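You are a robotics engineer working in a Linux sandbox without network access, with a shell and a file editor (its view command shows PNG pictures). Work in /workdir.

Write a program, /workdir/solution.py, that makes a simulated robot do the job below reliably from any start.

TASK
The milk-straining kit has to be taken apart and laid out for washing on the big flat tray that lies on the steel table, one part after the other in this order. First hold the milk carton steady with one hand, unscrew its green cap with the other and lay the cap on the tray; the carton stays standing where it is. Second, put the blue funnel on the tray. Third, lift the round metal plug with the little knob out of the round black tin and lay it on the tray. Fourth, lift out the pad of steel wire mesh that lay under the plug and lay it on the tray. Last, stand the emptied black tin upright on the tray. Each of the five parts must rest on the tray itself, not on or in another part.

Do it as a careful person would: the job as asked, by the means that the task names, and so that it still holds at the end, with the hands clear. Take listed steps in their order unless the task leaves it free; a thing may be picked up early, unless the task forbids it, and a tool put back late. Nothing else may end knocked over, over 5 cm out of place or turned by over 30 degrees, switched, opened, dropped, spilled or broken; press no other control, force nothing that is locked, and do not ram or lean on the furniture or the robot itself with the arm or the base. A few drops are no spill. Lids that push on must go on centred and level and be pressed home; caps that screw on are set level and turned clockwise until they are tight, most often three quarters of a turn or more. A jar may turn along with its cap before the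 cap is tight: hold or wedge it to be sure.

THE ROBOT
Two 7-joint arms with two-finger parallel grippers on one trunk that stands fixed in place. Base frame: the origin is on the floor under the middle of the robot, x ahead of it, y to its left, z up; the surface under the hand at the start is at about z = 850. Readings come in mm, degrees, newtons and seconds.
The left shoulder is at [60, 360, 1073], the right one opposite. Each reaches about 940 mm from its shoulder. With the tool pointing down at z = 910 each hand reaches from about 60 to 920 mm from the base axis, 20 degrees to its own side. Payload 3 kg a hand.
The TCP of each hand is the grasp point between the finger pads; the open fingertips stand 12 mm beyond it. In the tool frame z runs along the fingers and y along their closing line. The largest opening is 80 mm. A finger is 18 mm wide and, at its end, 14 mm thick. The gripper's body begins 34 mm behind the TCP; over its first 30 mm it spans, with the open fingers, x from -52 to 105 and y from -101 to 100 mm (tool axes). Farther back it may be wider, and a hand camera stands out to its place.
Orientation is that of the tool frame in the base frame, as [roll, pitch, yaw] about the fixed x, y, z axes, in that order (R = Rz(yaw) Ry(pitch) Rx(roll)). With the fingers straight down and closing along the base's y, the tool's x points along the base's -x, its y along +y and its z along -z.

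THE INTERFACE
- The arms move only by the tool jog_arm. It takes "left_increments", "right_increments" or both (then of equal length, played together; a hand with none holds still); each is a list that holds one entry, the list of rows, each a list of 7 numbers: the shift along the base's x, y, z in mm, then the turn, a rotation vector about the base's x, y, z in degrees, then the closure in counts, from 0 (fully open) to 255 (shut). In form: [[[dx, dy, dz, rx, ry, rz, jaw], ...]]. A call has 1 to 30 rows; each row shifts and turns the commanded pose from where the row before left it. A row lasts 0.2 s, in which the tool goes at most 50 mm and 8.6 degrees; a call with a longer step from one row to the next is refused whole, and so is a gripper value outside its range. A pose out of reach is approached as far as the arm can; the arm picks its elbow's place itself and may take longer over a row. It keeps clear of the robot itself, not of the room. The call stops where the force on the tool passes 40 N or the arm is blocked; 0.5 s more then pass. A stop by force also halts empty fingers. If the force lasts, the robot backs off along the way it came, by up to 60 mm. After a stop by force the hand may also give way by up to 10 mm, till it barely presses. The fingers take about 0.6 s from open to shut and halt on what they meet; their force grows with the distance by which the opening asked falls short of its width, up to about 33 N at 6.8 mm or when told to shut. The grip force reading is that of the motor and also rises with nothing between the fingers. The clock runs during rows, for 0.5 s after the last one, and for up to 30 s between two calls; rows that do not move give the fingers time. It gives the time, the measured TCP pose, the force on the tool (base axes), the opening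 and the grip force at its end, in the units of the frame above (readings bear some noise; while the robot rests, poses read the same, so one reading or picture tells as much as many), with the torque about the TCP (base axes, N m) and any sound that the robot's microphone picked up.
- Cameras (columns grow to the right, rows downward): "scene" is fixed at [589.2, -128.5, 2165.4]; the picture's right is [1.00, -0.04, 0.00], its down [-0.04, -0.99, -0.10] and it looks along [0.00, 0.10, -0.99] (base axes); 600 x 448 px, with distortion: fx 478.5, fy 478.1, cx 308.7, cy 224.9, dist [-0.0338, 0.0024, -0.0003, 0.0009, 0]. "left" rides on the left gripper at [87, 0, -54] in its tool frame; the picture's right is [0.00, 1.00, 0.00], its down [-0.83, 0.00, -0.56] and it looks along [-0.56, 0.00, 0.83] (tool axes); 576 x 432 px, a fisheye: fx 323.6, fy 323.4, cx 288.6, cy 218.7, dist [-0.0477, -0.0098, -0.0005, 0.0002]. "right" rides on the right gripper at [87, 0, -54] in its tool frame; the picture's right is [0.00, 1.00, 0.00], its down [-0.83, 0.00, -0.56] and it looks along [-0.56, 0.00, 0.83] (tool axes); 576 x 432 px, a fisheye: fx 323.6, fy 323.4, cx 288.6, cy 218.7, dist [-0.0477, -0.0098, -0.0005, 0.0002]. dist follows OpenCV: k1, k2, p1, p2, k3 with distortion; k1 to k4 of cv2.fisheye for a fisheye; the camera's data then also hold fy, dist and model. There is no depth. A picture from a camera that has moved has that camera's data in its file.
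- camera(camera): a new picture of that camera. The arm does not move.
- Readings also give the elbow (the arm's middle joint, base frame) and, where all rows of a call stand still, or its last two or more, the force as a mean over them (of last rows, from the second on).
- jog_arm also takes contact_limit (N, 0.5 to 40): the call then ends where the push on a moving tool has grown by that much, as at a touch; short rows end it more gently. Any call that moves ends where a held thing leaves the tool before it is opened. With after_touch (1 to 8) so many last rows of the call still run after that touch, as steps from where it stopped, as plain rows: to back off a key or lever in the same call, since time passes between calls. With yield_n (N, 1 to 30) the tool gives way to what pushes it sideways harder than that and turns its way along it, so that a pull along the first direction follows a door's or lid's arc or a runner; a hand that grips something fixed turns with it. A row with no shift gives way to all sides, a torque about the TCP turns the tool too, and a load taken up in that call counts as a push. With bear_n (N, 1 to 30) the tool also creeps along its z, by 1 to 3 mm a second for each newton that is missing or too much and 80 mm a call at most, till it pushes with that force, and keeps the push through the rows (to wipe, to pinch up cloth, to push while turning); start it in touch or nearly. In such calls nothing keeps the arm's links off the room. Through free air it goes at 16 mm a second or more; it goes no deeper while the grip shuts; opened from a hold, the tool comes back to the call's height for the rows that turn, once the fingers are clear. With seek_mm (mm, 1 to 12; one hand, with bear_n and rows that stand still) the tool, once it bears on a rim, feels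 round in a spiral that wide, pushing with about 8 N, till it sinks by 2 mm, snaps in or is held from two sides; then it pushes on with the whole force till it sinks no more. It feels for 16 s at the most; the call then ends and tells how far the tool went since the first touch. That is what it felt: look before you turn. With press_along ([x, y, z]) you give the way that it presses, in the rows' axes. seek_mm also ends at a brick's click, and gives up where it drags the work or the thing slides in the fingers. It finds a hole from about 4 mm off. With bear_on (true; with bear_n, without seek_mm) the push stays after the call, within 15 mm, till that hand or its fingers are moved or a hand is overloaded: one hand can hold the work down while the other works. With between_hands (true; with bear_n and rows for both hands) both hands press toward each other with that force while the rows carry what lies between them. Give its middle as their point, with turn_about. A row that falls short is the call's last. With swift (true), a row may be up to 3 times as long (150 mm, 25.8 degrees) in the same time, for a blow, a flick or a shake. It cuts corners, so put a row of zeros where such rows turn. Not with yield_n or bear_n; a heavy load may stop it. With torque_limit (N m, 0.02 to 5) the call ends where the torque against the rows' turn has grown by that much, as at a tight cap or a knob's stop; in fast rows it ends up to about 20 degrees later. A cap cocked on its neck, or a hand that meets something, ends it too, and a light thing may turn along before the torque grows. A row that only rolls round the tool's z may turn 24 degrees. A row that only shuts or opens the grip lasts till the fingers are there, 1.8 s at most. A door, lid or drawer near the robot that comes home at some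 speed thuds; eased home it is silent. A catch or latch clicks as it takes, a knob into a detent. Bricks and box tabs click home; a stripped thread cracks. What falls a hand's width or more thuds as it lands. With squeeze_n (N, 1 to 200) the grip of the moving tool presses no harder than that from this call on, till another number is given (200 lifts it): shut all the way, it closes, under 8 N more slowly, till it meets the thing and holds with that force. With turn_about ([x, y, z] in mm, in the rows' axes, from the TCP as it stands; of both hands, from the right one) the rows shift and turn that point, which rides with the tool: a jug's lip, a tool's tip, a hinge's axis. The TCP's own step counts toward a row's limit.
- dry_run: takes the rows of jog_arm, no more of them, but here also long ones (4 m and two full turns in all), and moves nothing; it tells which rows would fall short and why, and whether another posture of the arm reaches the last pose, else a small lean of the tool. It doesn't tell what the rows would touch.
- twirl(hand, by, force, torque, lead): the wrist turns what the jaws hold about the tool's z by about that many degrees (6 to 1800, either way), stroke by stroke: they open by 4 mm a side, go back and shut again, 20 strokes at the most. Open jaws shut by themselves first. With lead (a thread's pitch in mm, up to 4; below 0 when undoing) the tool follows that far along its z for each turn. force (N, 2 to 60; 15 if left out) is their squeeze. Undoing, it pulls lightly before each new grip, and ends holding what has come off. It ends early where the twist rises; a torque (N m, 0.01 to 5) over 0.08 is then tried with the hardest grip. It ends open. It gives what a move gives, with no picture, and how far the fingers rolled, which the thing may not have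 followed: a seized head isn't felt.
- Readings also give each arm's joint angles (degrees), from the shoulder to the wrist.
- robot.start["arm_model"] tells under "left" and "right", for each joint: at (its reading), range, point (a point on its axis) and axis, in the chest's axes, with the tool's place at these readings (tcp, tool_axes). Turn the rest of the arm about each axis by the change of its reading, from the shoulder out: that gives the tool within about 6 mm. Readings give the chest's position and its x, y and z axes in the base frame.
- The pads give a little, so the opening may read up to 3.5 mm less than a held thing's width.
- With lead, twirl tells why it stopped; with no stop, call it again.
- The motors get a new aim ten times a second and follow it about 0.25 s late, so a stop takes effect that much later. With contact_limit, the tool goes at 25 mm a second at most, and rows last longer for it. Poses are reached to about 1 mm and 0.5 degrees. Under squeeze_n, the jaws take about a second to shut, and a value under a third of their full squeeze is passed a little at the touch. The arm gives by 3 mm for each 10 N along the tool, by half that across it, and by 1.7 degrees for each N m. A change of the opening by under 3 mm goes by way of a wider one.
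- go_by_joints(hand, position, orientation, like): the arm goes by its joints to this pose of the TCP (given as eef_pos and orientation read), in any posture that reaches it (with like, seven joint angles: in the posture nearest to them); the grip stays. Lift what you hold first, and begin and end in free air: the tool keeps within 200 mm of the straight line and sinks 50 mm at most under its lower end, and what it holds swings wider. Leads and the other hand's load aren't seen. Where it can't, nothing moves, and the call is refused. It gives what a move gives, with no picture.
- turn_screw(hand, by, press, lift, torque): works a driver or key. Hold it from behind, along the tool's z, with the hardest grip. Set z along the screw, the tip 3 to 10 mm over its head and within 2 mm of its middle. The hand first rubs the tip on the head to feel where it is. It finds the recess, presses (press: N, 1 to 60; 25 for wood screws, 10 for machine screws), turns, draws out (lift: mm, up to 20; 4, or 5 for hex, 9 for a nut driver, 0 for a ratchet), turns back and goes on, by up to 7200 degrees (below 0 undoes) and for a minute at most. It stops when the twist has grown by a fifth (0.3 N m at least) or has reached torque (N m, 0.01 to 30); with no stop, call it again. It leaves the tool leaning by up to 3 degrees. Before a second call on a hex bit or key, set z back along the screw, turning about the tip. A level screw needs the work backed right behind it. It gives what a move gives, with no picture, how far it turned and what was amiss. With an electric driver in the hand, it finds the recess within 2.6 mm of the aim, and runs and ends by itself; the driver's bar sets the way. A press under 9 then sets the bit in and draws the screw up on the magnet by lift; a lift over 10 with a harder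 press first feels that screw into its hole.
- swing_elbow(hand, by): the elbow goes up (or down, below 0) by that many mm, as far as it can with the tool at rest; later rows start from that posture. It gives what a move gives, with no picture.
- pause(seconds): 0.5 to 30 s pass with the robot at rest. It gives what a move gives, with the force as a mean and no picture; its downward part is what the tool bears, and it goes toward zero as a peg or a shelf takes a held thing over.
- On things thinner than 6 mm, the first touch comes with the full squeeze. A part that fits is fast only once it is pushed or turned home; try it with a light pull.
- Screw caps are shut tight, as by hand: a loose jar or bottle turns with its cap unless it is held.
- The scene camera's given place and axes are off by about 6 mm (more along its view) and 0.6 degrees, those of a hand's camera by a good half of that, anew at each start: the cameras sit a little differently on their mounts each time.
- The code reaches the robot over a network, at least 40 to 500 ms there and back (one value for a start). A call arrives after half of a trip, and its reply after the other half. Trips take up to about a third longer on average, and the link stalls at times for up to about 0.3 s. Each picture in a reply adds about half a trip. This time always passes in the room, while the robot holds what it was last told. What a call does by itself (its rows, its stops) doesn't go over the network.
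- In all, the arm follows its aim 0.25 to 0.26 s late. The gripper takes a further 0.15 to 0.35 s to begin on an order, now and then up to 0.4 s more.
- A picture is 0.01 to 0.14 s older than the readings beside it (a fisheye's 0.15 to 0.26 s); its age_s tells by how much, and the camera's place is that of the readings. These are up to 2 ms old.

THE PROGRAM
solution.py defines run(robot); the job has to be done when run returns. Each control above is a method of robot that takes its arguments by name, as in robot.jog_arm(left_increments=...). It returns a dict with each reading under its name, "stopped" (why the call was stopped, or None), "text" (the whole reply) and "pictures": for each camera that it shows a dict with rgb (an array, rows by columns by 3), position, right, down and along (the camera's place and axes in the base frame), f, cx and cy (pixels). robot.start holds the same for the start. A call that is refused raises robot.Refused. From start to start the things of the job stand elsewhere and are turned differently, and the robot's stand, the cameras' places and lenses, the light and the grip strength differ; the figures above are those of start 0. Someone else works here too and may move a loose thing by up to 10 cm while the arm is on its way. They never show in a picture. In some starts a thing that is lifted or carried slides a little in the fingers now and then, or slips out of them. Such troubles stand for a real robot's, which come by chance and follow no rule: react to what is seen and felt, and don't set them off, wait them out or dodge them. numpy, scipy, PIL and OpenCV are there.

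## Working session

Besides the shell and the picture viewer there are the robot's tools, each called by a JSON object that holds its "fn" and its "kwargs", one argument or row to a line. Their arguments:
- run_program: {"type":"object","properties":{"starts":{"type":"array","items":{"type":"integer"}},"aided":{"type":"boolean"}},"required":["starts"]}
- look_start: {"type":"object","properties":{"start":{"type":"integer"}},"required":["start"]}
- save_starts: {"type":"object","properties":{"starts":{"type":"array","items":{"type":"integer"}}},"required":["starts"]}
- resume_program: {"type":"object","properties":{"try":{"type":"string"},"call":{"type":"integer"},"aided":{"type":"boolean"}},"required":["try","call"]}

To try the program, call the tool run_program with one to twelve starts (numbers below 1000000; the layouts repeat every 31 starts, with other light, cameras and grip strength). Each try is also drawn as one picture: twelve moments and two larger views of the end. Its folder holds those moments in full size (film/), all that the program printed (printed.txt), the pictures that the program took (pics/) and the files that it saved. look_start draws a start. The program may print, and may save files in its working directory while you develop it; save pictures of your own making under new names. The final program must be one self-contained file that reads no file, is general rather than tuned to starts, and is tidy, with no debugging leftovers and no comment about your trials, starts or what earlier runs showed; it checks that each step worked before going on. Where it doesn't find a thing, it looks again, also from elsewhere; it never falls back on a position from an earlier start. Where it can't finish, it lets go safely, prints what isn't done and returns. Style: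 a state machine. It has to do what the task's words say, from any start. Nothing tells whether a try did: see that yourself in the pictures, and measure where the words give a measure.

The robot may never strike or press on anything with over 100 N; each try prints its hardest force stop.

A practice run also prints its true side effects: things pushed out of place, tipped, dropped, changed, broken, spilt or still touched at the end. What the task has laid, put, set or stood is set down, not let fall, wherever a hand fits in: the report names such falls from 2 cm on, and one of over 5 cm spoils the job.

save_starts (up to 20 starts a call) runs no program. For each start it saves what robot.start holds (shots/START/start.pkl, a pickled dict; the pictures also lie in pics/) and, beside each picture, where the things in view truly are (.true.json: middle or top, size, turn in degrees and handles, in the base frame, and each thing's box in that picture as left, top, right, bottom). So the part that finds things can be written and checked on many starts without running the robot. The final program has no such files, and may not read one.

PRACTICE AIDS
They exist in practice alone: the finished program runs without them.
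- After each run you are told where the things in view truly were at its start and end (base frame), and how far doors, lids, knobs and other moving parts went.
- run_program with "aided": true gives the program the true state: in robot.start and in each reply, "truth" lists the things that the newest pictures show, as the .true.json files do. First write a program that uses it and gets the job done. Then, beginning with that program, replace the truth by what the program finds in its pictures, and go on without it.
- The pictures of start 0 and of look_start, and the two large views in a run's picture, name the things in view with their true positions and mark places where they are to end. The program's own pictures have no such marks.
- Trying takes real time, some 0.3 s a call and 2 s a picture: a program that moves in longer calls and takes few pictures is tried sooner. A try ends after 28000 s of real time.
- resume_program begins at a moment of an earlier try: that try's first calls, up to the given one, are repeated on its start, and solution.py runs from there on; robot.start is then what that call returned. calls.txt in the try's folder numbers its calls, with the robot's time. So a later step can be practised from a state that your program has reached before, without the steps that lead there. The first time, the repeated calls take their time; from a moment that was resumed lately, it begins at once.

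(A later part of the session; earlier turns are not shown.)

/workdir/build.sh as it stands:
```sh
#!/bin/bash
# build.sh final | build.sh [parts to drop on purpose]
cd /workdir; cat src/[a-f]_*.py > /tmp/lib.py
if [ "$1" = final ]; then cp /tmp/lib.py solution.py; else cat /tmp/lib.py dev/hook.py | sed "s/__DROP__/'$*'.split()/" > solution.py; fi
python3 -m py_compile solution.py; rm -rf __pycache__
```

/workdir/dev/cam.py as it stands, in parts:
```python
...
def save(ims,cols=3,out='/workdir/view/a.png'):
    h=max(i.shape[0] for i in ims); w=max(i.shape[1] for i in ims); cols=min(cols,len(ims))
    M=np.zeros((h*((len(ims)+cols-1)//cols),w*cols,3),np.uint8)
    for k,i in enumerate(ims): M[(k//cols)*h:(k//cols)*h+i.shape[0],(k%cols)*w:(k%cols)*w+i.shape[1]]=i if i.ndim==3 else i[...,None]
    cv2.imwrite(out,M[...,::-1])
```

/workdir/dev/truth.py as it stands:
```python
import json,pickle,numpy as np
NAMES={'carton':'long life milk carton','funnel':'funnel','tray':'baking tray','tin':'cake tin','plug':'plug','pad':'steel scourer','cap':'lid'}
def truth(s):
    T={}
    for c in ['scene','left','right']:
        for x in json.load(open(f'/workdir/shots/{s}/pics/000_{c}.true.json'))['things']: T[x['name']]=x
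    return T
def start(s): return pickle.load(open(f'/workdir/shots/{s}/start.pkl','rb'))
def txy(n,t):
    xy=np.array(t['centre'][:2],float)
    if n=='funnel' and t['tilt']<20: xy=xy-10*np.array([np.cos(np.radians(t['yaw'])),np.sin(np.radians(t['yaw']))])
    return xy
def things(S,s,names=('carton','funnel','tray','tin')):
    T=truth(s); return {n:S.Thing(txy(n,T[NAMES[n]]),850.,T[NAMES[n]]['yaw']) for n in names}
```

```bash
cd /workdir && sed -n 260,600p src/f_job.py
```

```text
        view = self.look_at_thing(hand, "carton")
        moved = self.spot(view, "carton")
        if moved is None:
            self.seek("carton")
        if moved is None or moved > 30:
            raise Trouble("the carton was not where it had been")
        if not capped(view, self.things["carton"]):
            self.things["cap"] = Thing(self.things["carton"].xy)
            raise Trouble("the cap is not on the carton")
        self.glance(view, ("funnel", "tin"))
        self.park(hand)
        for hold in plan_holds(self.arms, self.things):
            arm = self.arms[hold.hand]
            for height in SWING_HEIGHTS if hold.score > 0 else ():
                q, slack = arm.inverse(np.r_[hold.back[:2], height], hold.axes, hold.joints)
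                if slack[0] > 2 and self.swing(hold.hand, q[0]):
                    self.hold, self.hand = hold, OTHER[hold.hand]
                    if self.body.feel(hold.hand, hold.back, hold.axes, step=10, touch=4):
                        raise Trouble("something is in the way beside the carton")
                    return self.hold_carton
        raise Trouble("no way to hold the carton")

    def hold_carton(self):
        """See from above that the carton is still there, then close the fingers on it."""
        hand, before = self.hold.hand, self.things["carton"]
        moved = self.spot(self.look_at_thing(self.hand, "carton"), "carton")
        carton = self.things["carton"]
        twist = wrap(carton.yaw - before.yaw, 180)
        if moved is None or moved > 10 or abs(twist) > 5:
            raise Trouble("the carton has moved")
        shift, axes = np.r_[carton.xy - before.xy, 0], turn("z", twist) @ self.hold.axes
        self.hold = self.hold._replace(back=self.hold.back + shift, axes=axes)
        self.body.slide(hand, self.hold.back, axes)
        if self.body.feel(hand, self.hold.tcp + shift, axes, step=3, touch=2):
            raise Trouble("the fingers met something on the way to the carton")
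        if not 54 < self.body.grip(hand, 0, squeeze=25) < 66:
            raise Trouble("the fingers did not close on the carton")
        return self.unscrew

    def unscrew(self):
        """Turn the cap off the held carton and lift it clear."""
        hand = self.hand
        if self.spot(self.body.view(hand), "carton", 20) is None:
            raise Trouble("the held carton is not seen")
        xy = self.things["carton"].xy
        yaws = yaws_for(self.arms[hand], xy)[1:-1]
        pose = np.r_[xy, CAP_GRIP, min(yaws, key=lambda yaw: abs(yaw - self.body.pose(hand)[3])), 0, 0]
        self.body.jaw[hand] = closure(self.grip.opening)
        self.travel(hand, pose + [0, 0, 55, 0, 0, 0])
        self.body.slide(hand, pose[:3] + [0, 0, 18], tool_axes(pose))
        if self.body.feel(hand, pose[:3], tool_axes(pose)):
            raise Trouble("the fingers met something over the cap")
        if not any(self.body.unscrew(hand) for _ in range(3)):
            raise Trouble("the cap did not come off")
        self.things["cap"] = Thing(self.body.tcp(hand)[:2], self.body.tcp(hand)[2] - 13)
        self.take_up("cap", 30)
        self.body.follow(hand, [np.r_[self.body.tcp(hand), pose[3:]]])       # unwind the wrist
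        return self.place

    def make_way(self, hand, home):
        """Take the hand with the cap aside as far as the other arm needs to rise and to swing home."""
        path, arm, joints = None, self.arms[OTHER[hand]], self.body.joints(OTHER[hand])
        if self.load_of(hand):
            risen = arm.inverse(np.r_[self.hold.back[:2], SWING_HEIGHTS[0]], self.hold.axes, joints)[0][0]
            swept = arm.bulk(np.r_[np.linspace(joints, risen, 3), np.linspace(risen, home, 10)]).reshape(-1, 4)
            path = plan_wait(self.arms[hand], self.body.pose(hand), self.things, self.body.other(hand),
                             swept, self.load)
        if path is None:
            self.park(hand)
        else:
            self.body.follow(hand, path, step=28)

    def leave_carton(self):
        """Open the holding hand and take it away."""
        hand, arm = self.hold.hand, self.arms[self.hold.hand]
        self.body.grip(hand, 80)
        if self.body.tcp(hand)[2] < self.hold.back[2] + 5:
            self.body.slide(hand, self.hold.back, self.hold.axes, step=10)
        home = arm.upright(PARKED[hand])[0][0]
        self.make_way(OTHER[hand], home)
        for height in SWING_HEIGHTS:
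            self.body.slide(hand, np.r_[self.body.tcp(hand)[:2], height], step=30)
            if self.swing(hand, home):
                self.hold = None
                return self.next_step
            self.park(OTHER[hand])
        raise Trouble("no way back from the carton")

    def plan_layout(self, hand, barred=()):
        """Spots on the tray for the parts that are still to go there, the present one by this hand."""
        hands = {self.part: [hand]}
        for part in PARTS:
            if part not in self.done and part != self.part:
                hands[part] = able_hands(self.arms, self.things.get(part, self.things.get("tin")))
        held = {self.part: self.load.thing} if self.load else {}
        return plan_layout(self.arms, {**self.things, **held}, hands, barred)

    def plan_setdown(self, load, now, other, tries):
        """A pose in which a load rests on a free spot of the tray, and the way to just over it, if any."""
        arm, barred = self.arms[load.hand], []
        things = {name: thing for name, thing in self.things.items() if name != load.part}
        lean = np.round(now[4:] / 5) * 5 * (load.part != "pad")      # a part is put down as it was taken up
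        for _ in range(tries):
            spots, crowding = self.plan_layout(load.hand, barred)
            if crowding > 60:
                break
            spot = np.r_[spots[load.part], FLOOR]
            poses = np.array([[*(spot - turn("z", yaw) @ load.offset), yaw, *lean]
                              for yaw in yaws_for(arm, spot[:2])])
            rooms = room(arm, poses, blocks(things), other)
            scores = np.minimum(rooms, 40) - 0.05 * np.abs(poses[:, 3] - now[3])
            scores -= 0.3 * np.maximum(norm(poses[:, :2] - arm.shoulder) - 740, 0)
            for i in np.argsort(-scores)[:3]:
                over = poses[i] + [0, 0, 30, 0, 0, 0]
                path = plan_path(arm, now, over, things, other, load) if rooms[i] > 12 else None
                if path is not None:
                    return poses[i], path
            barred.append(spot[:2])
        return None, None

    def choose_grasp(self, hands=HANDS):
        """The hand and pose that suit the part best, of those from which it can be brought to the tray."""
        options = []
        for hand in hands:
            other = self.arms[OTHER[hand]]
            idle = other.bulk(other.upright(PARKED[OTHER[hand]])[0])[0]
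            crowding = self.plan_layout(hand)[1]
            for score, pose in plan_grasps(self.arms[hand], self.part, self.things, self.body.pose(hand), idle):
                far = 2 * norm(pose[:2] - self.arms[hand].shoulder) + norm(pose[:3] - self.body.tcp(hand))
                failed = sum(5 + 25 * (norm(pose - before) < 25) for by, before in self.tried if by == hand)
                options.append((score - 8 * crowding - 0.02 * far - failed, hand, pose, idle))
        options.sort(key=lambda option: -option[0])
        for tries in (2, 8):
            for hand, pose, idle in [option[1:] for option in options[:6] + options[6::5][:6]]:
                load = loaded(hand, self.part, self.things[self.part], pose)
                if (plan_path(self.arms[hand], self.body.pose(hand), above(pose), self.things, idle) is not None
                        and self.plan_setdown(load, pose + [0, 0, 25, 0, 0, 0], idle, tries)[1] is not None):
                    return hand, pose
        return None, None

    def pick(self):
        """Choose a hand for the next part, and look at the part from above."""
        part = self.part
        if part not in self.things:
            self.things["pad"] = Thing(self.things["tin"].xy, FLOOR)
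            self.things["plug"] = Thing(self.things["tin"].xy, FLOOR + 35)
        able = self.choose_grasp()[0]
        hand = self.hand = able or self.nearest_hand(self.things[part].xy)
        self.park(OTHER[hand])
        view = self.look_at_thing(hand, part)
        self.update_surroundings(view)
        moved = self.spot(view, part)
        if moved is None:
            self.seek(part)
        if moved is None or moved > 30:
            raise Trouble(f"the {part} was not where it had been")
        if not able and on_tray(part, self.things):
            print(f"The {part} has fallen on the tray where no hand can take it, and stays there.")
            return self.tick_off
        return self.hover

    def hover(self):
        """Bring the hand just over the part, and see that it still lies as it was seen."""
        hand, part = self.hand, self.part
        thing = self.things[part]
        self.pose, self.grip = self.choose_grasp([hand])[1], grip_for(part, thing)
        if self.pose is None:
            self.guesses[thing.tipped] += 1
            raise Trouble(f"the {hand} hand cannot bring the {part} to the tray")
        self.travel(hand, above(self.pose))
        # Where plug or pad have just fallen they may lie askew or half hidden, and show only from above.
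        if part not in TWINS or self.fell_at is None or norm(thing.xy - self.fell_at) > 160:
            moved = self.spot(self.body.view(hand), part)
            seen = self.things[part]
            if moved is None:
                self.doubt(part)
            if moved is None or moved > (14 if part == "tin" else 30):
                raise Trouble(f"the {part} has moved")
            turned = seen.tipped != thing.tipped or (seen.tipped and abs(wrap(seen.yaw - thing.yaw, 180)) > 15)
            if turned or moved > (3 if seen.tipped else 14 if part == "tin" else 10 if seen.fallen else 6):
                return self.hover
            self.things[part] = thing
        return self.slide_pad if part == "pad" and self.pose[2] > thing.z + PAD_DEPTH else self.grasp

    def update_surroundings(self, view):
        """Look at the carton and the tin; what lies in the tin has gone along with it."""
        before = self.things["tin"]
        self.glance(view, [name for name in ("carton", "tin") if name != self.part])
        for name in ("plug", "pad"):
            if name in self.things and inside(self.things[name], before):
                self.things[name].xy = self.things[name].xy + self.things["tin"].xy - before.xy
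        if self.part == "plug" and self.things["plug"].fallen:       # it may have knocked the pad aside
            self.glance(view, ["pad"])

    def reach_down(self):
        """Bring the open fingers down round the part."""
        hand, pose = self.hand, self.pose
        self.body.jaw[hand] = closure(self.grip.opening)
        self.body.slide(hand, np.r_[pose[:2], self.body.tcp(hand)[2] - 10], tool_axes(pose), step=3)
        leeway = self.grip.leeway + 20 * self.things[self.part].fallen
        if self.body.feel(hand, pose[:3], tool_axes(pose)) and self.body.tcp(hand)[2] > pose[2] + leeway:
            raise Trouble(f"the fingers met something over the {self.part}")

    def slide_pad(self):
        """Slide the pad across the tin's floor to where the hand can get deep enough to grip it."""
        hand, pad, tin = self.hand, self.things["pad"], self.things["tin"]
        self.reach_down()
        out, across = pad.xy - tin.xy, heading(self.pose[3] + 90)
        pushed = abs(out @ heading(self.pose[3])) < 6      # by one finger; else both must hold it lightly
        goal = tin.xy + PAD_OFFSET * (np.copysign(1, out @ across) * across if pushed else out / norm(out))
        self.body.grip(hand, 70 if pushed else 61)
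        goal_tcp = np.r_[goal + 3 * pushed * heading(bearing(goal - pad.xy)), self.pose[2]]
        for _ in range(5):
            with suppress(Slip):
                self.body.slide(hand, goal_tcp, step=3, touch=12)
                break
        pad.xy = goal
        self.body.grip(hand, 80)
        self.body.rise(hand, 60)
        return self.pick

    def grasp(self):
        """Grip the part and lift it."""
        hand, part = self.hand, self.part
        self.guesses[self.things[part].tipped] += 1
        self.reach_down()
        self.body.grip(hand, 0, self.grip.squeeze)
        if not self.holds():
            raise Trouble(f"the fingers did not close on the {part}")
        if part == "plug" and not self.things[part].fallen:
            self.things["pad"].xy = self.things[part].xy
        self.take_up(part, 25)
        return self.place

    def tray_moved(self):
        """Look at the tray with the fixed camera; if it has been moved, so has what lies on it."""
        view, tray = self.body.overview(), self.things["tray"]
        moved = tray_shift(self.overview, view, tray)
        if moved is None:
            return False
        shift, twist = moved
        for part in self.done:
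            self.things[part].xy = tray.xy + shift + turn("z", twist)[:2, :2] @ (self.things[part].xy - tray.xy)
        self.things["tray"], self.overview = Thing(tray.xy + shift, TABLE, tray.yaw + twist), view
        return True

    def place(self):
        """Carry the load to the tray and set it down."""
        hand, part = self.hand, self.load.part
        pose, path = self.plan_setdown(self.load, self.body.pose(hand), self.body.other(hand),
                                       2 if self.hold else 12)
        if path is None and self.hold:
            return self.leave_carton
        if path is None:
            raise Trouble(f"no spot on the tray for the {part}")
        self.carry(path)
        if self.tray_moved():
            raise Trouble("the tray has moved")
        soft = part == "pad"
        landed = self.body.feel(hand, pose[:3] + [0, 0, 8 if soft else -25], tool_axes(pose),
                                step=2, touch=6 if part == "tin" else 2.5)
        self.check_load()
        if not landed and not soft:
            raise Trouble(f"the {part} did not touch the tray")
        self.let_go()
        self.body.rise(hand, 60)
        return self.confirm

    def confirm(self):
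        """See that the part lies on the tray."""
        self.body.grip(self.hand, 80)
        if self.spot(self.body.view(self.hand), self.part, 40) is None or not on_tray(self.part, self.things):
            raise Trouble(f"the {self.part} is not seen to lie on the tray")
        return self.tick_off

    def tick_off(self):
        self.done.add(self.part)
        self.pose, self.tried, self.fell_at, self.mirages = None, [], None, []
        return self.next_step

    def inspect(self):
        """Look over the whole tray once more; a part that is amiss is done again."""
        for hand in HANDS:
            self.park(hand)
        self.tray_moved()
        views = [self.lookout(hand, *LOOKOUTS[0]) for hand in HANDS]
        for part in PARTS:
            if max(refine(view, part, self.things[part], 12).score for view in views) < 0.7 * TRUSTED[part]:
                hand = self.nearest_hand(self.things[part].xy)
                if self.spot(self.look_at_thing(hand, part), part) is None:
                    self.done.discard(part)
        self.done = {part for part in self.done if on_tray(part, self.things)}
        if self.part:
            raise Trouble("a part does not lie on the tray")
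        return self.finish

    def finish(self):
        for hand in HANDS:
            self.park(hand)
        print("All five parts lie on the tray.")

    def recover(self):
        """After a setback: go on with a part that is still held, else get the hand clear."""
        hand = self.hand
        if self.pose is not None:
            self.tried.append((hand, self.pose))
            self.pose = None
        if self.load:
            self.body.grip(hand, 0, self.grip.squeeze)
            if self.holds():
                self.body.rise(hand, 15)
                self.unwind(hand)
                return self.place
            self.let_go(fallen=True)
        elif hand and self.body.opening(hand) < self.grip.opening - 3:
            self.body.grip(hand, self.grip.opening)
        if hand and self.body.tcp(hand)[2] < CAP_TOP + 40:
            self.body.rise(hand, 60 if self.body.tcp(hand)[2] < TABLE + 150 else 35)
        return self.next_step

    def give_up(self):
        """Put down what is held, take the hands away and tell what is not done."""
        for step in (lambda: self.load and self.put_down(),
                     lambda: self.hand and self.body.rise(self.hand, 50),
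                     lambda: self.hold and self.leave_carton(),
                     lambda: self.things and self.park("left"),
                     lambda: self.things and self.park("right")):
            try:
                step()
            except Trouble as trouble:
                print(trouble)
        print("Not laid on the tray:", ", ".join(part for part in PARTS if part not in self.done))


def run(robot):
    Job(robot).run()
```

{"fn": "run_program", "kwargs": {
  "starts": [48],
  "aided": true
}}

```text
start 48: the program ran to its end; ended at 424 s after 199 calls; force stops 0; side effects: sink drain1 plug was dropped, not set down; steel scourer was dropped, not set down; picture: runs/032_start48/film.png
truly, at the start (base frame, mm): long life milk carton middle [451.0, 65.0, 951.0], turned 125.0 degrees; funnel middle [278.0, -207.0, 912.0], turned -95.0 degrees; baking tray middle [872.0, 0.0, 860.0], turned -173.0 degrees; plug middle [370.0, 250.0, 902.0], turned -90.0 degrees; steel scourer middle [370.0, 250.0, 871.0], turned -90.0 degrees; cake tin middle [370.0, 250.0, 887.0], turned -90.0 degrees; lid middle [451.0, 65.0, 1051.0], turned 125.0 degrees; pastry brush middle [620.0, 400.0, 855.0], turned -78.0 degrees
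truly, at the end (base frame, mm): long life milk carton middle [451.0, 65.0, 951.0], turned 125.0 degrees; funnel middle [677.0, 65.0, 916.0], turned -77.0 degrees; baking tray middle [872.0, 0.0, 860.0], turned -173.0 degrees; plug middle [668.0, -152.0, 871.0], turned 95.0 degrees; steel scourer middle [782.0, -106.0, 871.0], turned -80.0 degrees; cake tin middle [875.0, 46.0, 891.0], turned -5.0 degrees; deep steel basin middle [452.0, -489.0, 889.0], turned -90.0 degrees
place (cap): the part slipped from the left hand
FELL cap [704.0, 22.0, 859.0] yaw -38.0 tilt 0
pick (cap): the cap was not where it had been
place (funnel): the part slipped from the left hand
FELL funnel [666.0, -53.0, 916.0] yaw -70.0 tilt 0
pick (funnel): the funnel was not where it had been
place (plug): the part slipped from the left hand
FELL plug [362.0, 263.0, 871.0] yaw 81.0 tilt 139
pick (plug): the plug was not where it had been
place (pad): the part slipped from the right hand
FELL pad [520.0, 217.0, 867.0] yaw -110.0 tilt 0
pick (pad): the pad was not where it had been
All five parts lie on the tray.
```

```bash
cd /workdir && ./build.sh final && wc -l solution.py && cp -r src src_032
```

```text
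1773 solution.py
```

{"fn": "run_program", "kwargs": {
  "starts": [58,59,60,61,62,63,64,65,66,67,68,69]
}}

```text
start 58: the program ran to its end; ended at 309 s after 136 calls; force stops 0; side effects: none; picture: runs/033_start58/film.png
truly, at the start (base frame, mm): long life milk carton middle [321.0, 28.0, 951.0], turned -23.0 degrees; funnel middle [489.0, -173.0, 912.0], turned 134.0 degrees; baking tray middle [800.0, -60.0, 860.0], turned -90.0 degrees; plug middle [420.0, 200.0, 902.0], turned -90.0 degrees; steel scourer middle [420.0, 200.0, 871.0], turned -90.0 degrees; cake tin middle [420.0, 200.0, 887.0], turned -90.0 degrees; lid middle [321.0, 28.0, 1051.0], turned -23.0 degrees
truly, at the end (base frame, mm): long life milk carton middle [321.0, 28.0, 951.0], turned -23.0 degrees; funnel middle [809.0, -237.0, 916.0], turned 138.0 degrees; baking tray middle [800.0, -63.0, 860.0], turned -89.0 degrees; plug middle [688.0, 138.0, 867.0], turned -85.0 degrees; steel scourer middle [694.0, -83.0, 871.0], turned -80.0 degrees; cake tin middle [841.0, 62.0, 891.0], turned 4.0 degrees; deep steel basin middle [502.0, -540.0, 889.0], turned -90.0 degrees
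All five parts lie on the tray.

start 59: the program ran to its end; ended at 345 s after 143 calls; force stops 0; side effects: none; picture: runs/033_start59/film.png
truly, at the start (base frame, mm): long life milk carton middle [515.0, -26.0, 951.0], turned -176.0 degrees; funnel middle [400.0, -223.0, 912.0], turned -75.0 degrees; baking tray middle [850.0, -10.0, 860.0], turned -90.0 degrees; plug middle [470.0, 250.0, 902.0], turned -90.0 degrees; steel scourer middle [470.0, 250.0, 871.0], turned -90.0 degrees; cake tin middle [470.0, 250.0, 887.0], turned -90.0 degrees; lid middle [515.0, -26.0, 1051.0], turned -176.0 degrees; pastry brush middle [720.0, 400.0, 855.0], turned -78.0 degrees
truly, at the end (base frame, mm): long life milk carton middle [515.0, -27.0, 951.0], turned -175.0 degrees; funnel middle [805.0, -193.0, 916.0], turned -70.0 degrees; baking tray middle [850.0, -10.0, 860.0], turned -90.0 degrees; plug middle [729.0, 209.0, 867.0], turned -111.0 degrees; steel scourer middle [757.0, 11.0, 871.0], turned -71.0 degrees; cake tin middle [893.0, 140.0, 891.0], turned -166.0 degrees; deep steel basin middle [552.0, -490.0, 889.0], turned -90.0 degrees
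grasp (plug): the plug is no longer in the hand
All five parts lie on the tray.

start 60: the program ran to its end; ended at 609 s after 249 calls; force stops 0; side effects: none; picture: runs/033_start60/film.png
truly, at the start (base frame, mm): long life milk carton middle [292.0, 55.0, 951.0], turned 10.0 degrees; funnel middle [402.0, -190.0, 912.0], turned -3.0 degrees; baking tray middle [893.0, -37.0, 860.0], turned -164.0 degrees; plug middle [370.0, 250.0, 902.0], turned -90.0 degrees; steel scourer middle [370.0, 250.0, 871.0], turned -90.0 degrees; cake tin middle [370.0, 250.0, 887.0], turned -90.0 degrees; lid middle [292.0, 55.0, 1051.0], turned 10.0 degrees; pastry brush middle [620.0, 400.0, 855.0], turned -78.0 degrees
truly, at the end (base frame, mm): long life milk carton middle [292.0, 54.0, 951.0], turned 10.0 degrees; funnel middle [724.0, -189.0, 916.0], turned -7.0 degrees; baking tray middle [893.0, -37.0, 860.0], turned -164.0 degrees; plug middle [644.0, 1.0, 902.0], turned -74.0 degrees; steel scourer middle [644.0, 2.0, 871.0], turned -107.0 degrees; cake tin middle [889.0, -70.0, 891.0], turned -86.0 degrees; deep steel basin middle [452.0, -490.0, 889.0], turned -90.0 degrees
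hover (funnel): the funnel has moved
inspect (plug): a part does not lie on the tray
confirm (plug): the plug is not seen to lie on the tray
hover (plug): the plug has moved
pick (plug): the plug was not where it had been
hover (plug): the plug has moved
pick (plug): the plug was not where it had been
hover (plug): the plug has moved
hover (plug): the plug has moved
pick (plug): the plug was not where it had been
hover (plug): the plug has moved
pick (plug): the plug was not where it had been
grasp (plug): the fingers met something over the plug
Not laid on the tray: plug

start 61: the program ran to its end; ended at 333 s after 133 calls; force stops 0; side effects: none; picture: runs/033_start61/film.png
truly, at the start (base frame, mm): long life milk carton middle [467.0, -35.0, 951.0], turned -31.0 degrees; funnel middle [439.0, -267.0, 912.0], turned 148.0 degrees; baking tray middle [750.0, -110.0, 860.0], turned -90.0 degrees; plug middle [370.0, 150.0, 902.0], turned -90.0 degrees; steel scourer middle [370.0, 150.0, 871.0], turned -90.0 degrees; cake tin middle [370.0, 150.0, 887.0], turned -90.0 degrees; lid middle [467.0, -35.0, 1051.0], turned -31.0 degrees; pastry brush middle [620.0, 300.0, 855.0], turned -78.0 degrees
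truly, at the end (base frame, mm): long life milk carton middle [467.0, -34.0, 951.0], turned -31.0 degrees; funnel middle [815.0, -278.0, 916.0], turned 141.0 degrees; baking tray middle [750.0, -110.0, 860.0], turned -90.0 degrees; plug middle [652.0, -128.0, 867.0], turned -96.0 degrees; steel scourer middle [730.0, 102.0, 871.0], turned -66.0 degrees; cake tin middle [810.0, -52.0, 891.0], turned -159.0 degrees; deep steel basin middle [452.0, -589.0, 889.0], turned -90.0 degrees
All five parts lie on the tray.

start 62: the program ran to its end; ended at 299 s after 134 calls; force stops 1, the hardest at 40 N; side effects: none; picture: runs/033_start62/film.png
truly, at the start (base frame, mm): long life milk carton middle [475.0, 45.0, 951.0], turned 71.0 degrees; funnel middle [364.0, -254.0, 912.0], turned -91.0 degrees; baking tray middle [872.0, 0.0, 860.0], turned 14.0 degrees; plug middle [370.0, 250.0, 902.0], turned -90.0 degrees; steel scourer middle [370.0, 250.0, 871.0], turned -90.0 degrees; cake tin middle [370.0, 250.0, 887.0], turned -90.0 degrees; lid middle [475.0, 45.0, 1051.0], turned 71.0 degrees; pastry brush middle [620.0, 400.0, 855.0], turned -78.0 degrees
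truly, at the end (base frame, mm): long life milk carton middle [476.0, 45.0, 951.0], turned 72.0 degrees; funnel middle [791.0, -124.0, 916.0], turned -94.0 degrees; baking tray middle [872.0, 0.0, 860.0], turned 14.0 degrees; plug middle [650.0, -48.0, 867.0], turned 179.0 degrees; steel scourer middle [695.0, 68.0, 871.0], turned -100.0 degrees; cake tin middle [885.0, 91.0, 891.0], turned 168.0 degrees; deep steel basin middle [452.0, -490.0, 889.0], turned -90.0 degrees
All five parts lie on the tray.

start 63: the program ran to its end; ended at 308 s after 139 calls; force stops 0; side effects: none; picture: runs/033_start63/film.png
truly, at the start (base frame, mm): long life milk carton middle [413.0, -45.0, 951.0], turned -152.0 degrees; funnel middle [378.0, -234.0, 912.0], turned -110.0 degrees; baking tray middle [804.0, -208.0, 860.0], turned -3.0 degrees; plug middle [420.0, 150.0, 902.0], turned -90.0 degrees; steel scourer middle [420.0, 150.0, 871.0], turned -90.0 degrees; cake tin middle [420.0, 150.0, 887.0], turned -90.0 degrees; lid middle [413.0, -45.0, 1051.0], turned -152.0 degrees
truly, at the end (base frame, mm): long life milk carton middle [413.0, -46.0, 951.0], turned -152.0 degrees; funnel middle [618.0, -285.0, 916.0], turned -109.0 degrees; baking tray middle [804.0, -208.0, 860.0], turned -3.0 degrees; plug middle [642.0, -97.0, 867.0], turned -82.0 degrees; steel scourer middle [777.0, -127.0, 871.0], turned -87.0 degrees; cake tin middle [921.0, -254.0, 891.0], turned -94.0 degrees; deep steel basin middle [502.0, -590.0, 889.0], turned -90.0 degrees
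hover (tin): the tin has moved
All five parts lie on the tray.

start 64: the program ran to its end; ended at 354 s after 134 calls; force stops 0; side effects: none; picture: runs/033_start64/film.png
truly, at the start (base frame, mm): long life milk carton middle [485.0, -154.0, 951.0], turned 163.0 degrees; funnel middle [314.0, -240.0, 912.0], turned -83.0 degrees; baking tray middle [750.0, -60.0, 860.0], turned -90.0 degrees; plug middle [370.0, 200.0, 902.0], turned -90.0 degrees; steel scourer middle [370.0, 200.0, 871.0], turned -90.0 degrees; cake tin middle [370.0, 200.0, 887.0], turned -90.0 degrees; lid middle [485.0, -154.0, 1051.0], turned 163.0 degrees
truly, at the end (base frame, mm): long life milk carton middle [485.0, -154.0, 951.0], turned 163.0 degrees; funnel middle [787.0, 94.0, 916.0], turned -82.0 degrees; baking tray middle [750.0, -60.0, 860.0], turned -90.0 degrees; plug middle [640.0, -2.0, 867.0], turned -49.0 degrees; steel scourer middle [714.0, -80.0, 871.0], turned -169.0 degrees; cake tin middle [808.0, -237.0, 891.0], turned -145.0 degrees; deep steel basin middle [452.0, -540.0, 889.0], turned -90.0 degrees
All five parts lie on the tray.

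start 65: the program ran to its end; ended at 337 s after 149 calls; force stops 0; side effects: none; picture: runs/033_start65/film.png
truly, at the start (base frame, mm): long life milk carton middle [318.0, -73.0, 951.0], turned 19.0 degrees; funnel middle [337.0, -243.0, 912.0], turned -109.0 degrees; baking tray middle [848.0, -47.0, 860.0], turned -10.0 degrees; plug middle [370.0, 250.0, 902.0], turned -90.0 degrees; steel scourer middle [370.0, 250.0, 871.0], turned -90.0 degrees; cake tin middle [370.0, 250.0, 887.0], turned -90.0 degrees; pastry brush middle [620.0, 400.0, 855.0], turned -78.0 degrees; lid middle [318.0, -73.0, 1051.0], turned 19.0 degrees; deep steel basin middle [452.0, -489.0, 889.0], turned -90.0 degrees
truly, at the end (base frame, mm): long life milk carton middle [319.0, -74.0, 951.0], turned 19.0 degrees; funnel middle [641.0, -80.0, 916.0], turned -108.0 degrees; baking tray middle [848.0, -47.0, 860.0], turned -10.0 degrees; plug middle [662.0, 101.0, 867.0], turned -168.0 degrees; steel scourer middle [788.0, 68.0, 871.0], turned -104.0 degrees; cake tin middle [884.0, -95.0, 891.0], turned -152.0 degrees; deep steel basin middle [452.0, -489.0, 889.0], turned -90.0 degrees
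hover (funnel): the funnel has moved
All five parts lie on the tray.

start 66: the program ran to its end; ended at 307 s after 142 calls; force stops 0; side effects: none; picture: runs/033_start66/film.png
truly, at the start (base frame, mm): long life milk carton middle [347.0, -96.0, 951.0], turned 0.0 degrees; funnel middle [341.0, -235.0, 912.0], turned 45.0 degrees; baking tray middle [750.0, -60.0, 860.0], turned -90.0 degrees; plug middle [370.0, 200.0, 902.0], turned -90.0 degrees; steel scourer middle [370.0, 200.0, 871.0], turned -90.0 degrees; cake tin middle [370.0, 200.0, 887.0], turned -90.0 degrees; lid middle [347.0, -96.0, 1051.0], turned 0.0 degrees; pastry brush middle [620.0, 350.0, 855.0], turned -78.0 degrees
truly, at the end (base frame, mm): long life milk carton middle [347.0, -96.0, 951.0], turned -1.0 degrees; funnel middle [812.0, -221.0, 916.0], turned 47.0 degrees; baking tray middle [750.0, -60.0, 860.0], turned -90.0 degrees; plug middle [637.0, 138.0, 867.0], turned 172.0 degrees; steel scourer middle [655.0, -115.0, 871.0], turned -98.0 degrees; cake tin middle [799.0, 38.0, 891.0], turned 141.0 degrees; deep steel basin middle [452.0, -540.0, 889.0], turned -90.0 degrees
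All five parts lie on the tray.

start 67: the program ran to its end; ended at 339 s after 135 calls; force stops 0; side effects: none; picture: runs/033_start67/film.png
truly, at the start (base frame, mm): long life milk carton middle [349.0, -191.0, 951.0], turned -169.0 degrees; funnel middle [486.0, -318.0, 912.0], turned -92.0 degrees; baking tray middle [930.0, -229.0, 860.0], turned 91.0 degrees; plug middle [420.0, 150.0, 902.0], turned -90.0 degrees; steel scourer middle [420.0, 150.0, 871.0], turned -90.0 degrees; cake tin middle [420.0, 150.0, 887.0], turned -90.0 degrees; lid middle [349.0, -191.0, 1051.0], turned -169.0 degrees
truly, at the end (base frame, mm): long life milk carton middle [349.0, -190.0, 951.0], turned -169.0 degrees; funnel middle [834.0, -434.0, 916.0], turned -88.0 degrees; baking tray middle [930.0, -229.0, 860.0], turned 91.0 degrees; plug middle [797.0, -279.0, 867.0], turned -109.0 degrees; steel scourer middle [797.0, -70.0, 871.0], turned -83.0 degrees; cake tin middle [924.0, -195.0, 891.0], turned -148.0 degrees; deep steel basin middle [502.0, -590.0, 889.0], turned -90.0 degrees
All five parts lie on the tray.

start 68: the program ran to its end; ended at 315 s after 141 calls; force stops 0; side effects: none; picture: runs/033_start68/film.png
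truly, at the start (base frame, mm): long life milk carton middle [425.0, -138.0, 951.0], turned -95.0 degrees; funnel middle [427.0, -324.0, 912.0], turned 0.0 degrees; baking tray middle [800.0, -60.0, 860.0], turned -90.0 degrees; plug middle [420.0, 200.0, 902.0], turned -90.0 degrees; steel scourer middle [420.0, 200.0, 871.0], turned -90.0 degrees; cake tin middle [420.0, 200.0, 887.0], turned -90.0 degrees; lid middle [425.0, -138.0, 1051.0], turned -95.0 degrees; deep steel basin middle [502.0, -539.0, 889.0], turned -90.0 degrees; pastry brush middle [670.0, 350.0, 855.0], turned -78.0 degrees
truly, at the end (base frame, mm): long life milk carton middle [424.0, -138.0, 951.0], turned -95.0 degrees; funnel middle [820.0, -216.0, 916.0], turned 5.0 degrees; baking tray middle [800.0, -60.0, 860.0], turned -90.0 degrees; plug middle [677.0, 154.0, 867.0], turned -99.0 degrees; steel scourer middle [699.0, -54.0, 871.0], turned -92.0 degrees; cake tin middle [843.0, 76.0, 891.0], turned -134.0 degrees; deep steel basin middle [502.0, -539.0, 889.0], turned -90.0 degrees
All five parts lie on the tray.

start 69: the program ran to its end; ended at 612 s after 257 calls; force stops 0; side effects: none; picture: runs/033_start69/film.png
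truly, at the start (base frame, mm): long life milk carton middle [462.0, 36.0, 951.0], turned 160.0 degrees; funnel middle [362.0, -173.0, 912.0], turned 13.0 degrees; baking tray middle [916.0, -54.0, 860.0], turned 172.0 degrees; plug middle [370.0, 250.0, 902.0], turned -90.0 degrees; steel scourer middle [370.0, 250.0, 871.0], turned -90.0 degrees; cake tin middle [370.0, 250.0, 887.0], turned -90.0 degrees; lid middle [462.0, 36.0, 1051.0], turned 160.0 degrees; pastry brush middle [620.0, 400.0, 855.0], turned -78.0 degrees
truly, at the end (base frame, mm): long life milk carton middle [462.0, 36.0, 951.0], turned 160.0 degrees; funnel middle [723.0, 114.0, 916.0], turned 6.0 degrees; baking tray middle [916.0, -54.0, 860.0], turned 172.0 degrees; plug middle [752.0, -99.0, 867.0], turned -113.0 degrees; steel scourer middle [683.0, -163.0, 871.0], turned -95.0 degrees; cake tin middle [903.0, -120.0, 891.0], turned -111.0 degrees; deep steel basin middle [452.0, -490.0, 889.0], turned -90.0 degrees
place (funnel): the part slipped from the left hand
pick (funnel): the funnel was not where it had been
confirm (plug): the plug is not seen to lie on the tray
pick (pad): the pad was not where it had been
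pick (pad): the pad was not where it had been
place (tin): the tin has slid in the fingers
pick (tin): the tin was not where it had been
inspect (funnel): a part does not lie on the tray
grasp (funnel): the fingers did not close on the funnel
grasp (funnel): the fingers did not close on the funnel
hover (funnel): the funnel has moved
hover (funnel): the funnel has moved
hover (funnel): the funnel has moved
grasp (funnel): the fingers did not close on the funnel
grasp (funnel): the fingers did not close on the funnel
hover (funnel): the funnel has moved
hover (funnel): the funnel has moved
Not laid on the tray: funnel
```

View /workdir/runs/033_start60/film.png

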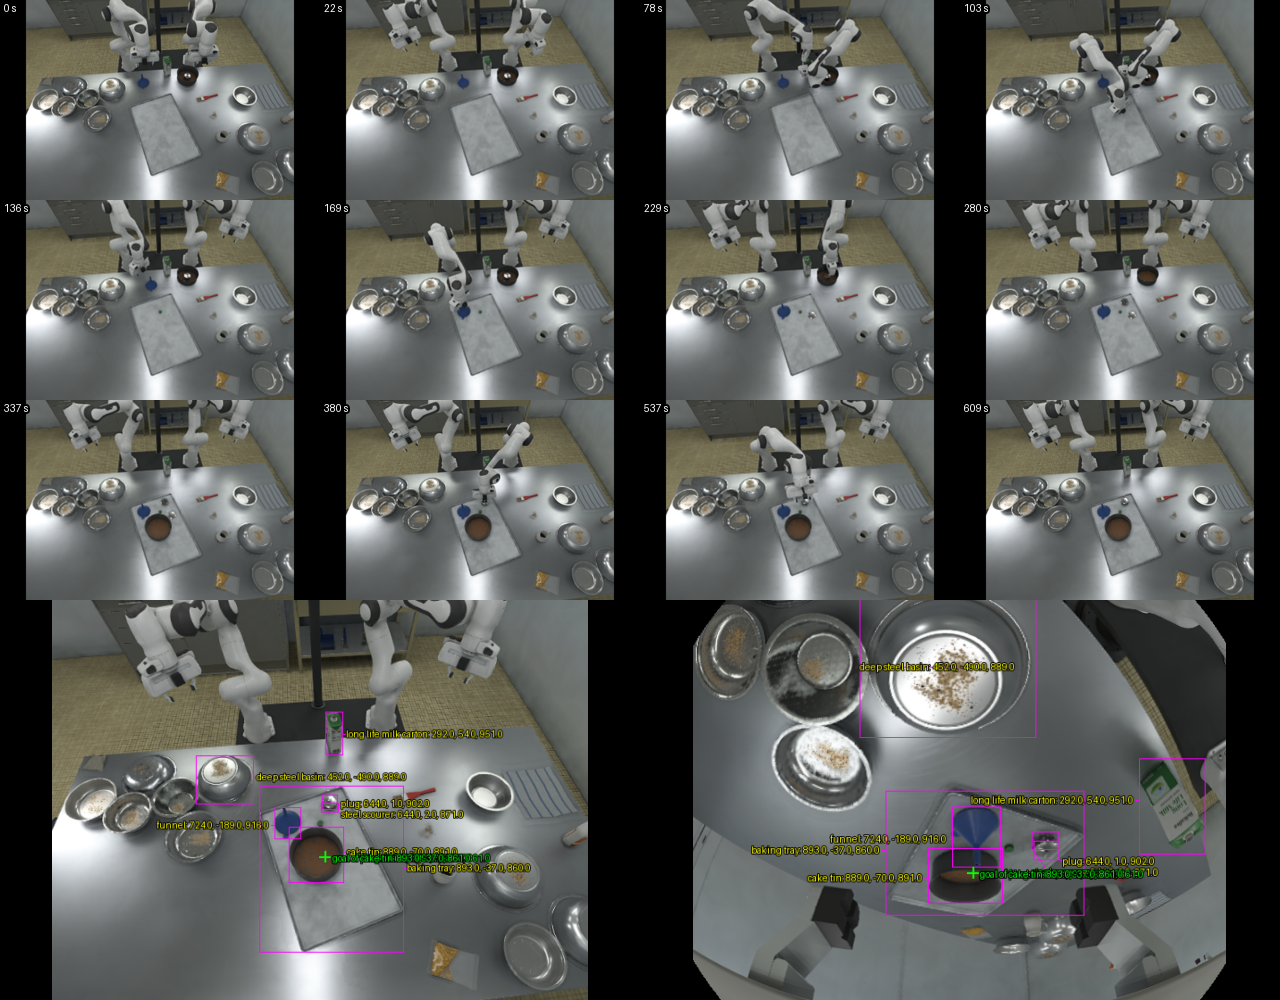

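```bash
cd /workdir && ls runs/033_start60 runs/033_start60/pics | head -100; cut -c1-170 runs/033_start60/calls.txt | sed -n 55,135p
```

```text
runs/033_start60:
calls.txt
film
film.png
pics
printed.txt
solution.py

runs/033_start60/pics:
000_left.json
000_left.png
000_right.json
000_right.png
000_scene.json
000_scene.png
002_left.json
002_left.png
005_right.json
005_right.png
006_scene.json
006_scene.png
010_right.json
010_right.png
021_right.json
021_right.png
027_right.json
027_right.png
041_scene.json
041_scene.png
050_right.json
050_right.png
062_right.json
062_right.png
065_right.json
065_right.png
068_right.json
068_right.png
071_right.json
071_right.png
078_scene.json
078_scene.png
086_right.json
086_right.png
090_left.json
090_left.png
092_left.json
092_left.png
102_scene.json
102_scene.png
110_left.json
110_left.png
112_left.json
112_left.png
114_left.json
114_left.png
124_left.json
124_left.png
126_left.json
126_left.png
133_scene.json
133_scene.png
138_left.json
138_left.png
142_right.json
142_right.png
144_right.json
144_right.png
157_scene.json
157_scene.png
164_right.json
164_right.png
167_scene.json
167_scene.png
169_left.json
169_left.png
171_right.json
171_right.png
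174_left.json
174_left.png
177_left.json
177_left.png
179_left.json
179_left.png
186_scene.json
186_scene.png
193_left.json
193_left.png
196_left.json
196_left.png
198_left.json
198_left.png
202_left.json
202_left.png
204_left.json
204_left.png
206_left.json
206_left.png
208_left.json
208_left.png
212_right.json
55 147.2 s jog_arm
56 150.2 s jog_arm
57 152.8 s jog_arm
58 154.4 s jog_arm
59 159.4 s jog_arm
60 159.6 s camera
61 164.3 s jog_arm
62 166.0 s jog_arm
63 167.2 s jog_arm
64 169.3 s jog_arm
65 171.1 s jog_arm
66 172.4 s jog_arm
67 172.7 s camera
68 178.2 s jog_arm
69 182.5 s jog_arm
70 182.8 s camera
71 186.7 s jog_arm
72 187.0 s camera
73 189.0 s jog_arm
74 192.2 s jog_arm
75 193.8 s jog_arm
76 195.0 s jog_arm
77 197.6 s jog_arm
78 199.1 s jog_arm
79 205.1 s jog_arm
80 205.4 s camera
81 209.8 s jog_arm
82 211.1 s jog_arm
83 212.3 s jog_arm
84 213.7 s jog_arm
85 215.4 s jog_arm
86 217.0 s jog_arm
87 217.3 s camera
88 222.4 s jog_arm
89 222.7 s camera
90 226.4 s jog_arm
91 226.7 s camera
92 228.7 s jog_arm
93 232.9 s jog_arm
94 234.2 s jog_arm
95 236.8 s jog_arm
96 238.2 s jog_arm
97 240.0 s jog_arm
98 243.8 s jog_arm
99 244.1 s camera
100 248.3 s jog_arm
101 248.6 s camera
102 250.5 s jog_arm
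103 255.6 s jog_arm
104 257.8 s jog_arm
105 259.4 s jog_arm
106 264.9 s jog_arm
107 265.2 s camera
108 268.9 s jog_arm
109 271.0 s jog_arm
110 272.8 s jog_arm
111 273.8 s jog_arm
112 274.0 s camera
113 280.1 s jog_arm
114 285.6 s jog_arm
115 285.8 s camera
116 291.7 s jog_arm
117 292.0 s camera
118 294.0 s jog_arm
119 297.9 s jog_arm
120 299.3 s jog_arm
121 301.1 s jog_arm
122 304.4 s jog_arm
123 307.0 s jog_arm
124 309.5 s jog_arm
125 312.1 s jog_arm
126 314.9 s jog_arm
127 317.8 s jog_arm
128 318.1 s camera
129 322.9 s jog_arm
130 324.8 s jog_arm
131 325.9 s jog_arm
132 328.1 s jog_arm
133 329.9 s jog_arm
134 331.3 s jog_arm
135 331.6 s camera
```

```bash
cd /workdir && cat dev/show.py; cat dev/fake.py; cat runs/033_start60/printed.txt | head -30; python3 - <<'E'
from PIL import Image
d='runs/033_start60/pics/'
names=['110_left','138_left','169_left','171_right','174_left','177_left']
W=Image.new('RGB',(576*3,432*2))
for i,n in enumerate(names): W.paste(Image.open(d+n+'.png'),(576*(i%3),432*(i//3)))
W.save('view/a.png')
E
cat runs/033_start60/pics/174_left.json
```

```text
from fake import *
import cv2
T=[]
for f in sys.argv[2:]:
    f=sorted(glob.glob('/workdir/runs/'+f))[0]; d,v=load(f); im=v.picture['rgb'][...,::-1].copy()
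    t=d['truth'].get(d['part'])
    if t:
        p=S.lens(v.picture,(np.array(t['centre'],float)-v.eye)@v.axes.T); cv2.drawMarker(im,tuple(int(x) for x in p),(0,0,255),cv2.MARKER_CROSS,6)
    cv2.putText(im,f[14:],(5,15),0,0.5,(0,255,255),1); T.append(im)
T+=[T[0]*0]*(-len(T)%3)
cv2.imwrite('/workdir/view/'+sys.argv[1],cv2.resize(np.vstack([np.hstack(T[i:i+3]) for i in range(0,len(T),3)]),None,fx=.85,fy=.85))
import sys,pickle,glob; sys.path[:0]=['/workdir/dev','/tmp']
import lib as S, numpy as np
from truth import *
from mk_plug import load
np.set_printoptions(precision=1,suppress=True,linewidth=170)
class R: pass
def put(j,hand,q):
    tcp,ax,_,_=j.arms[hand].forward(q); r=j.body.reading
    r[hand+'_eef_pos']=tcp[0]; r[hand+'_orientation']=S.Rotation.from_matrix(ax[0]).as_euler('xyz',degrees=True); r[hand+'_joint angles']=np.ravel(q)
def job(s):
    r=R(); r.start=start(s%31); j=S.Job(r)
    for h in S.HANDS: put(j,h,j.arms[h].upright(S.PARKED[h])[0][0])
    return j
def at(f,fallen=True):
    d,v=load(f); j=job(int(f.split('start')[1].split('/')[0]))
    j.things={k:S.Thing(np.array(t[0]),t[1],t[2],tipped=t[3]) for k,t in d['things'].items()}
    j.done=set(S.PARTS[:S.PARTS.index(d['part'])]); j.things[d['part']].fallen=fallen
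    return j,v,d
hover (funnel): the funnel has moved
inspect (plug): a part does not lie on the tray
confirm (plug): the plug is not seen to lie on the tray
hover (plug): the plug has moved
pick (plug): the plug was not where it had been
hover (plug): the plug has moved
pick (plug): the plug was not where it had been
hover (plug): the plug has moved
hover (plug): the plug has moved
pick (plug): the plug was not where it had been
hover (plug): the plug has moved
pick (plug): the plug was not where it had been
grasp (plug): the fingers met something over the plug
Not laid on the tray: plug
{"position": [771.1, 52.0, 1197.9], "right": [-0.9887, 0.1492, 0.0041], "down": [0.1445, 0.9495, 0.2785], "along": [0.0377, 0.276, -0.9604], "f": 323.6, "cx": 288.6, "cy": 218.7, "fy": 323.4, "dist": [-0.0477, -0.0098, -0.0005, 0.0002], "model": "fisheye", "age_s": 0.187}
```

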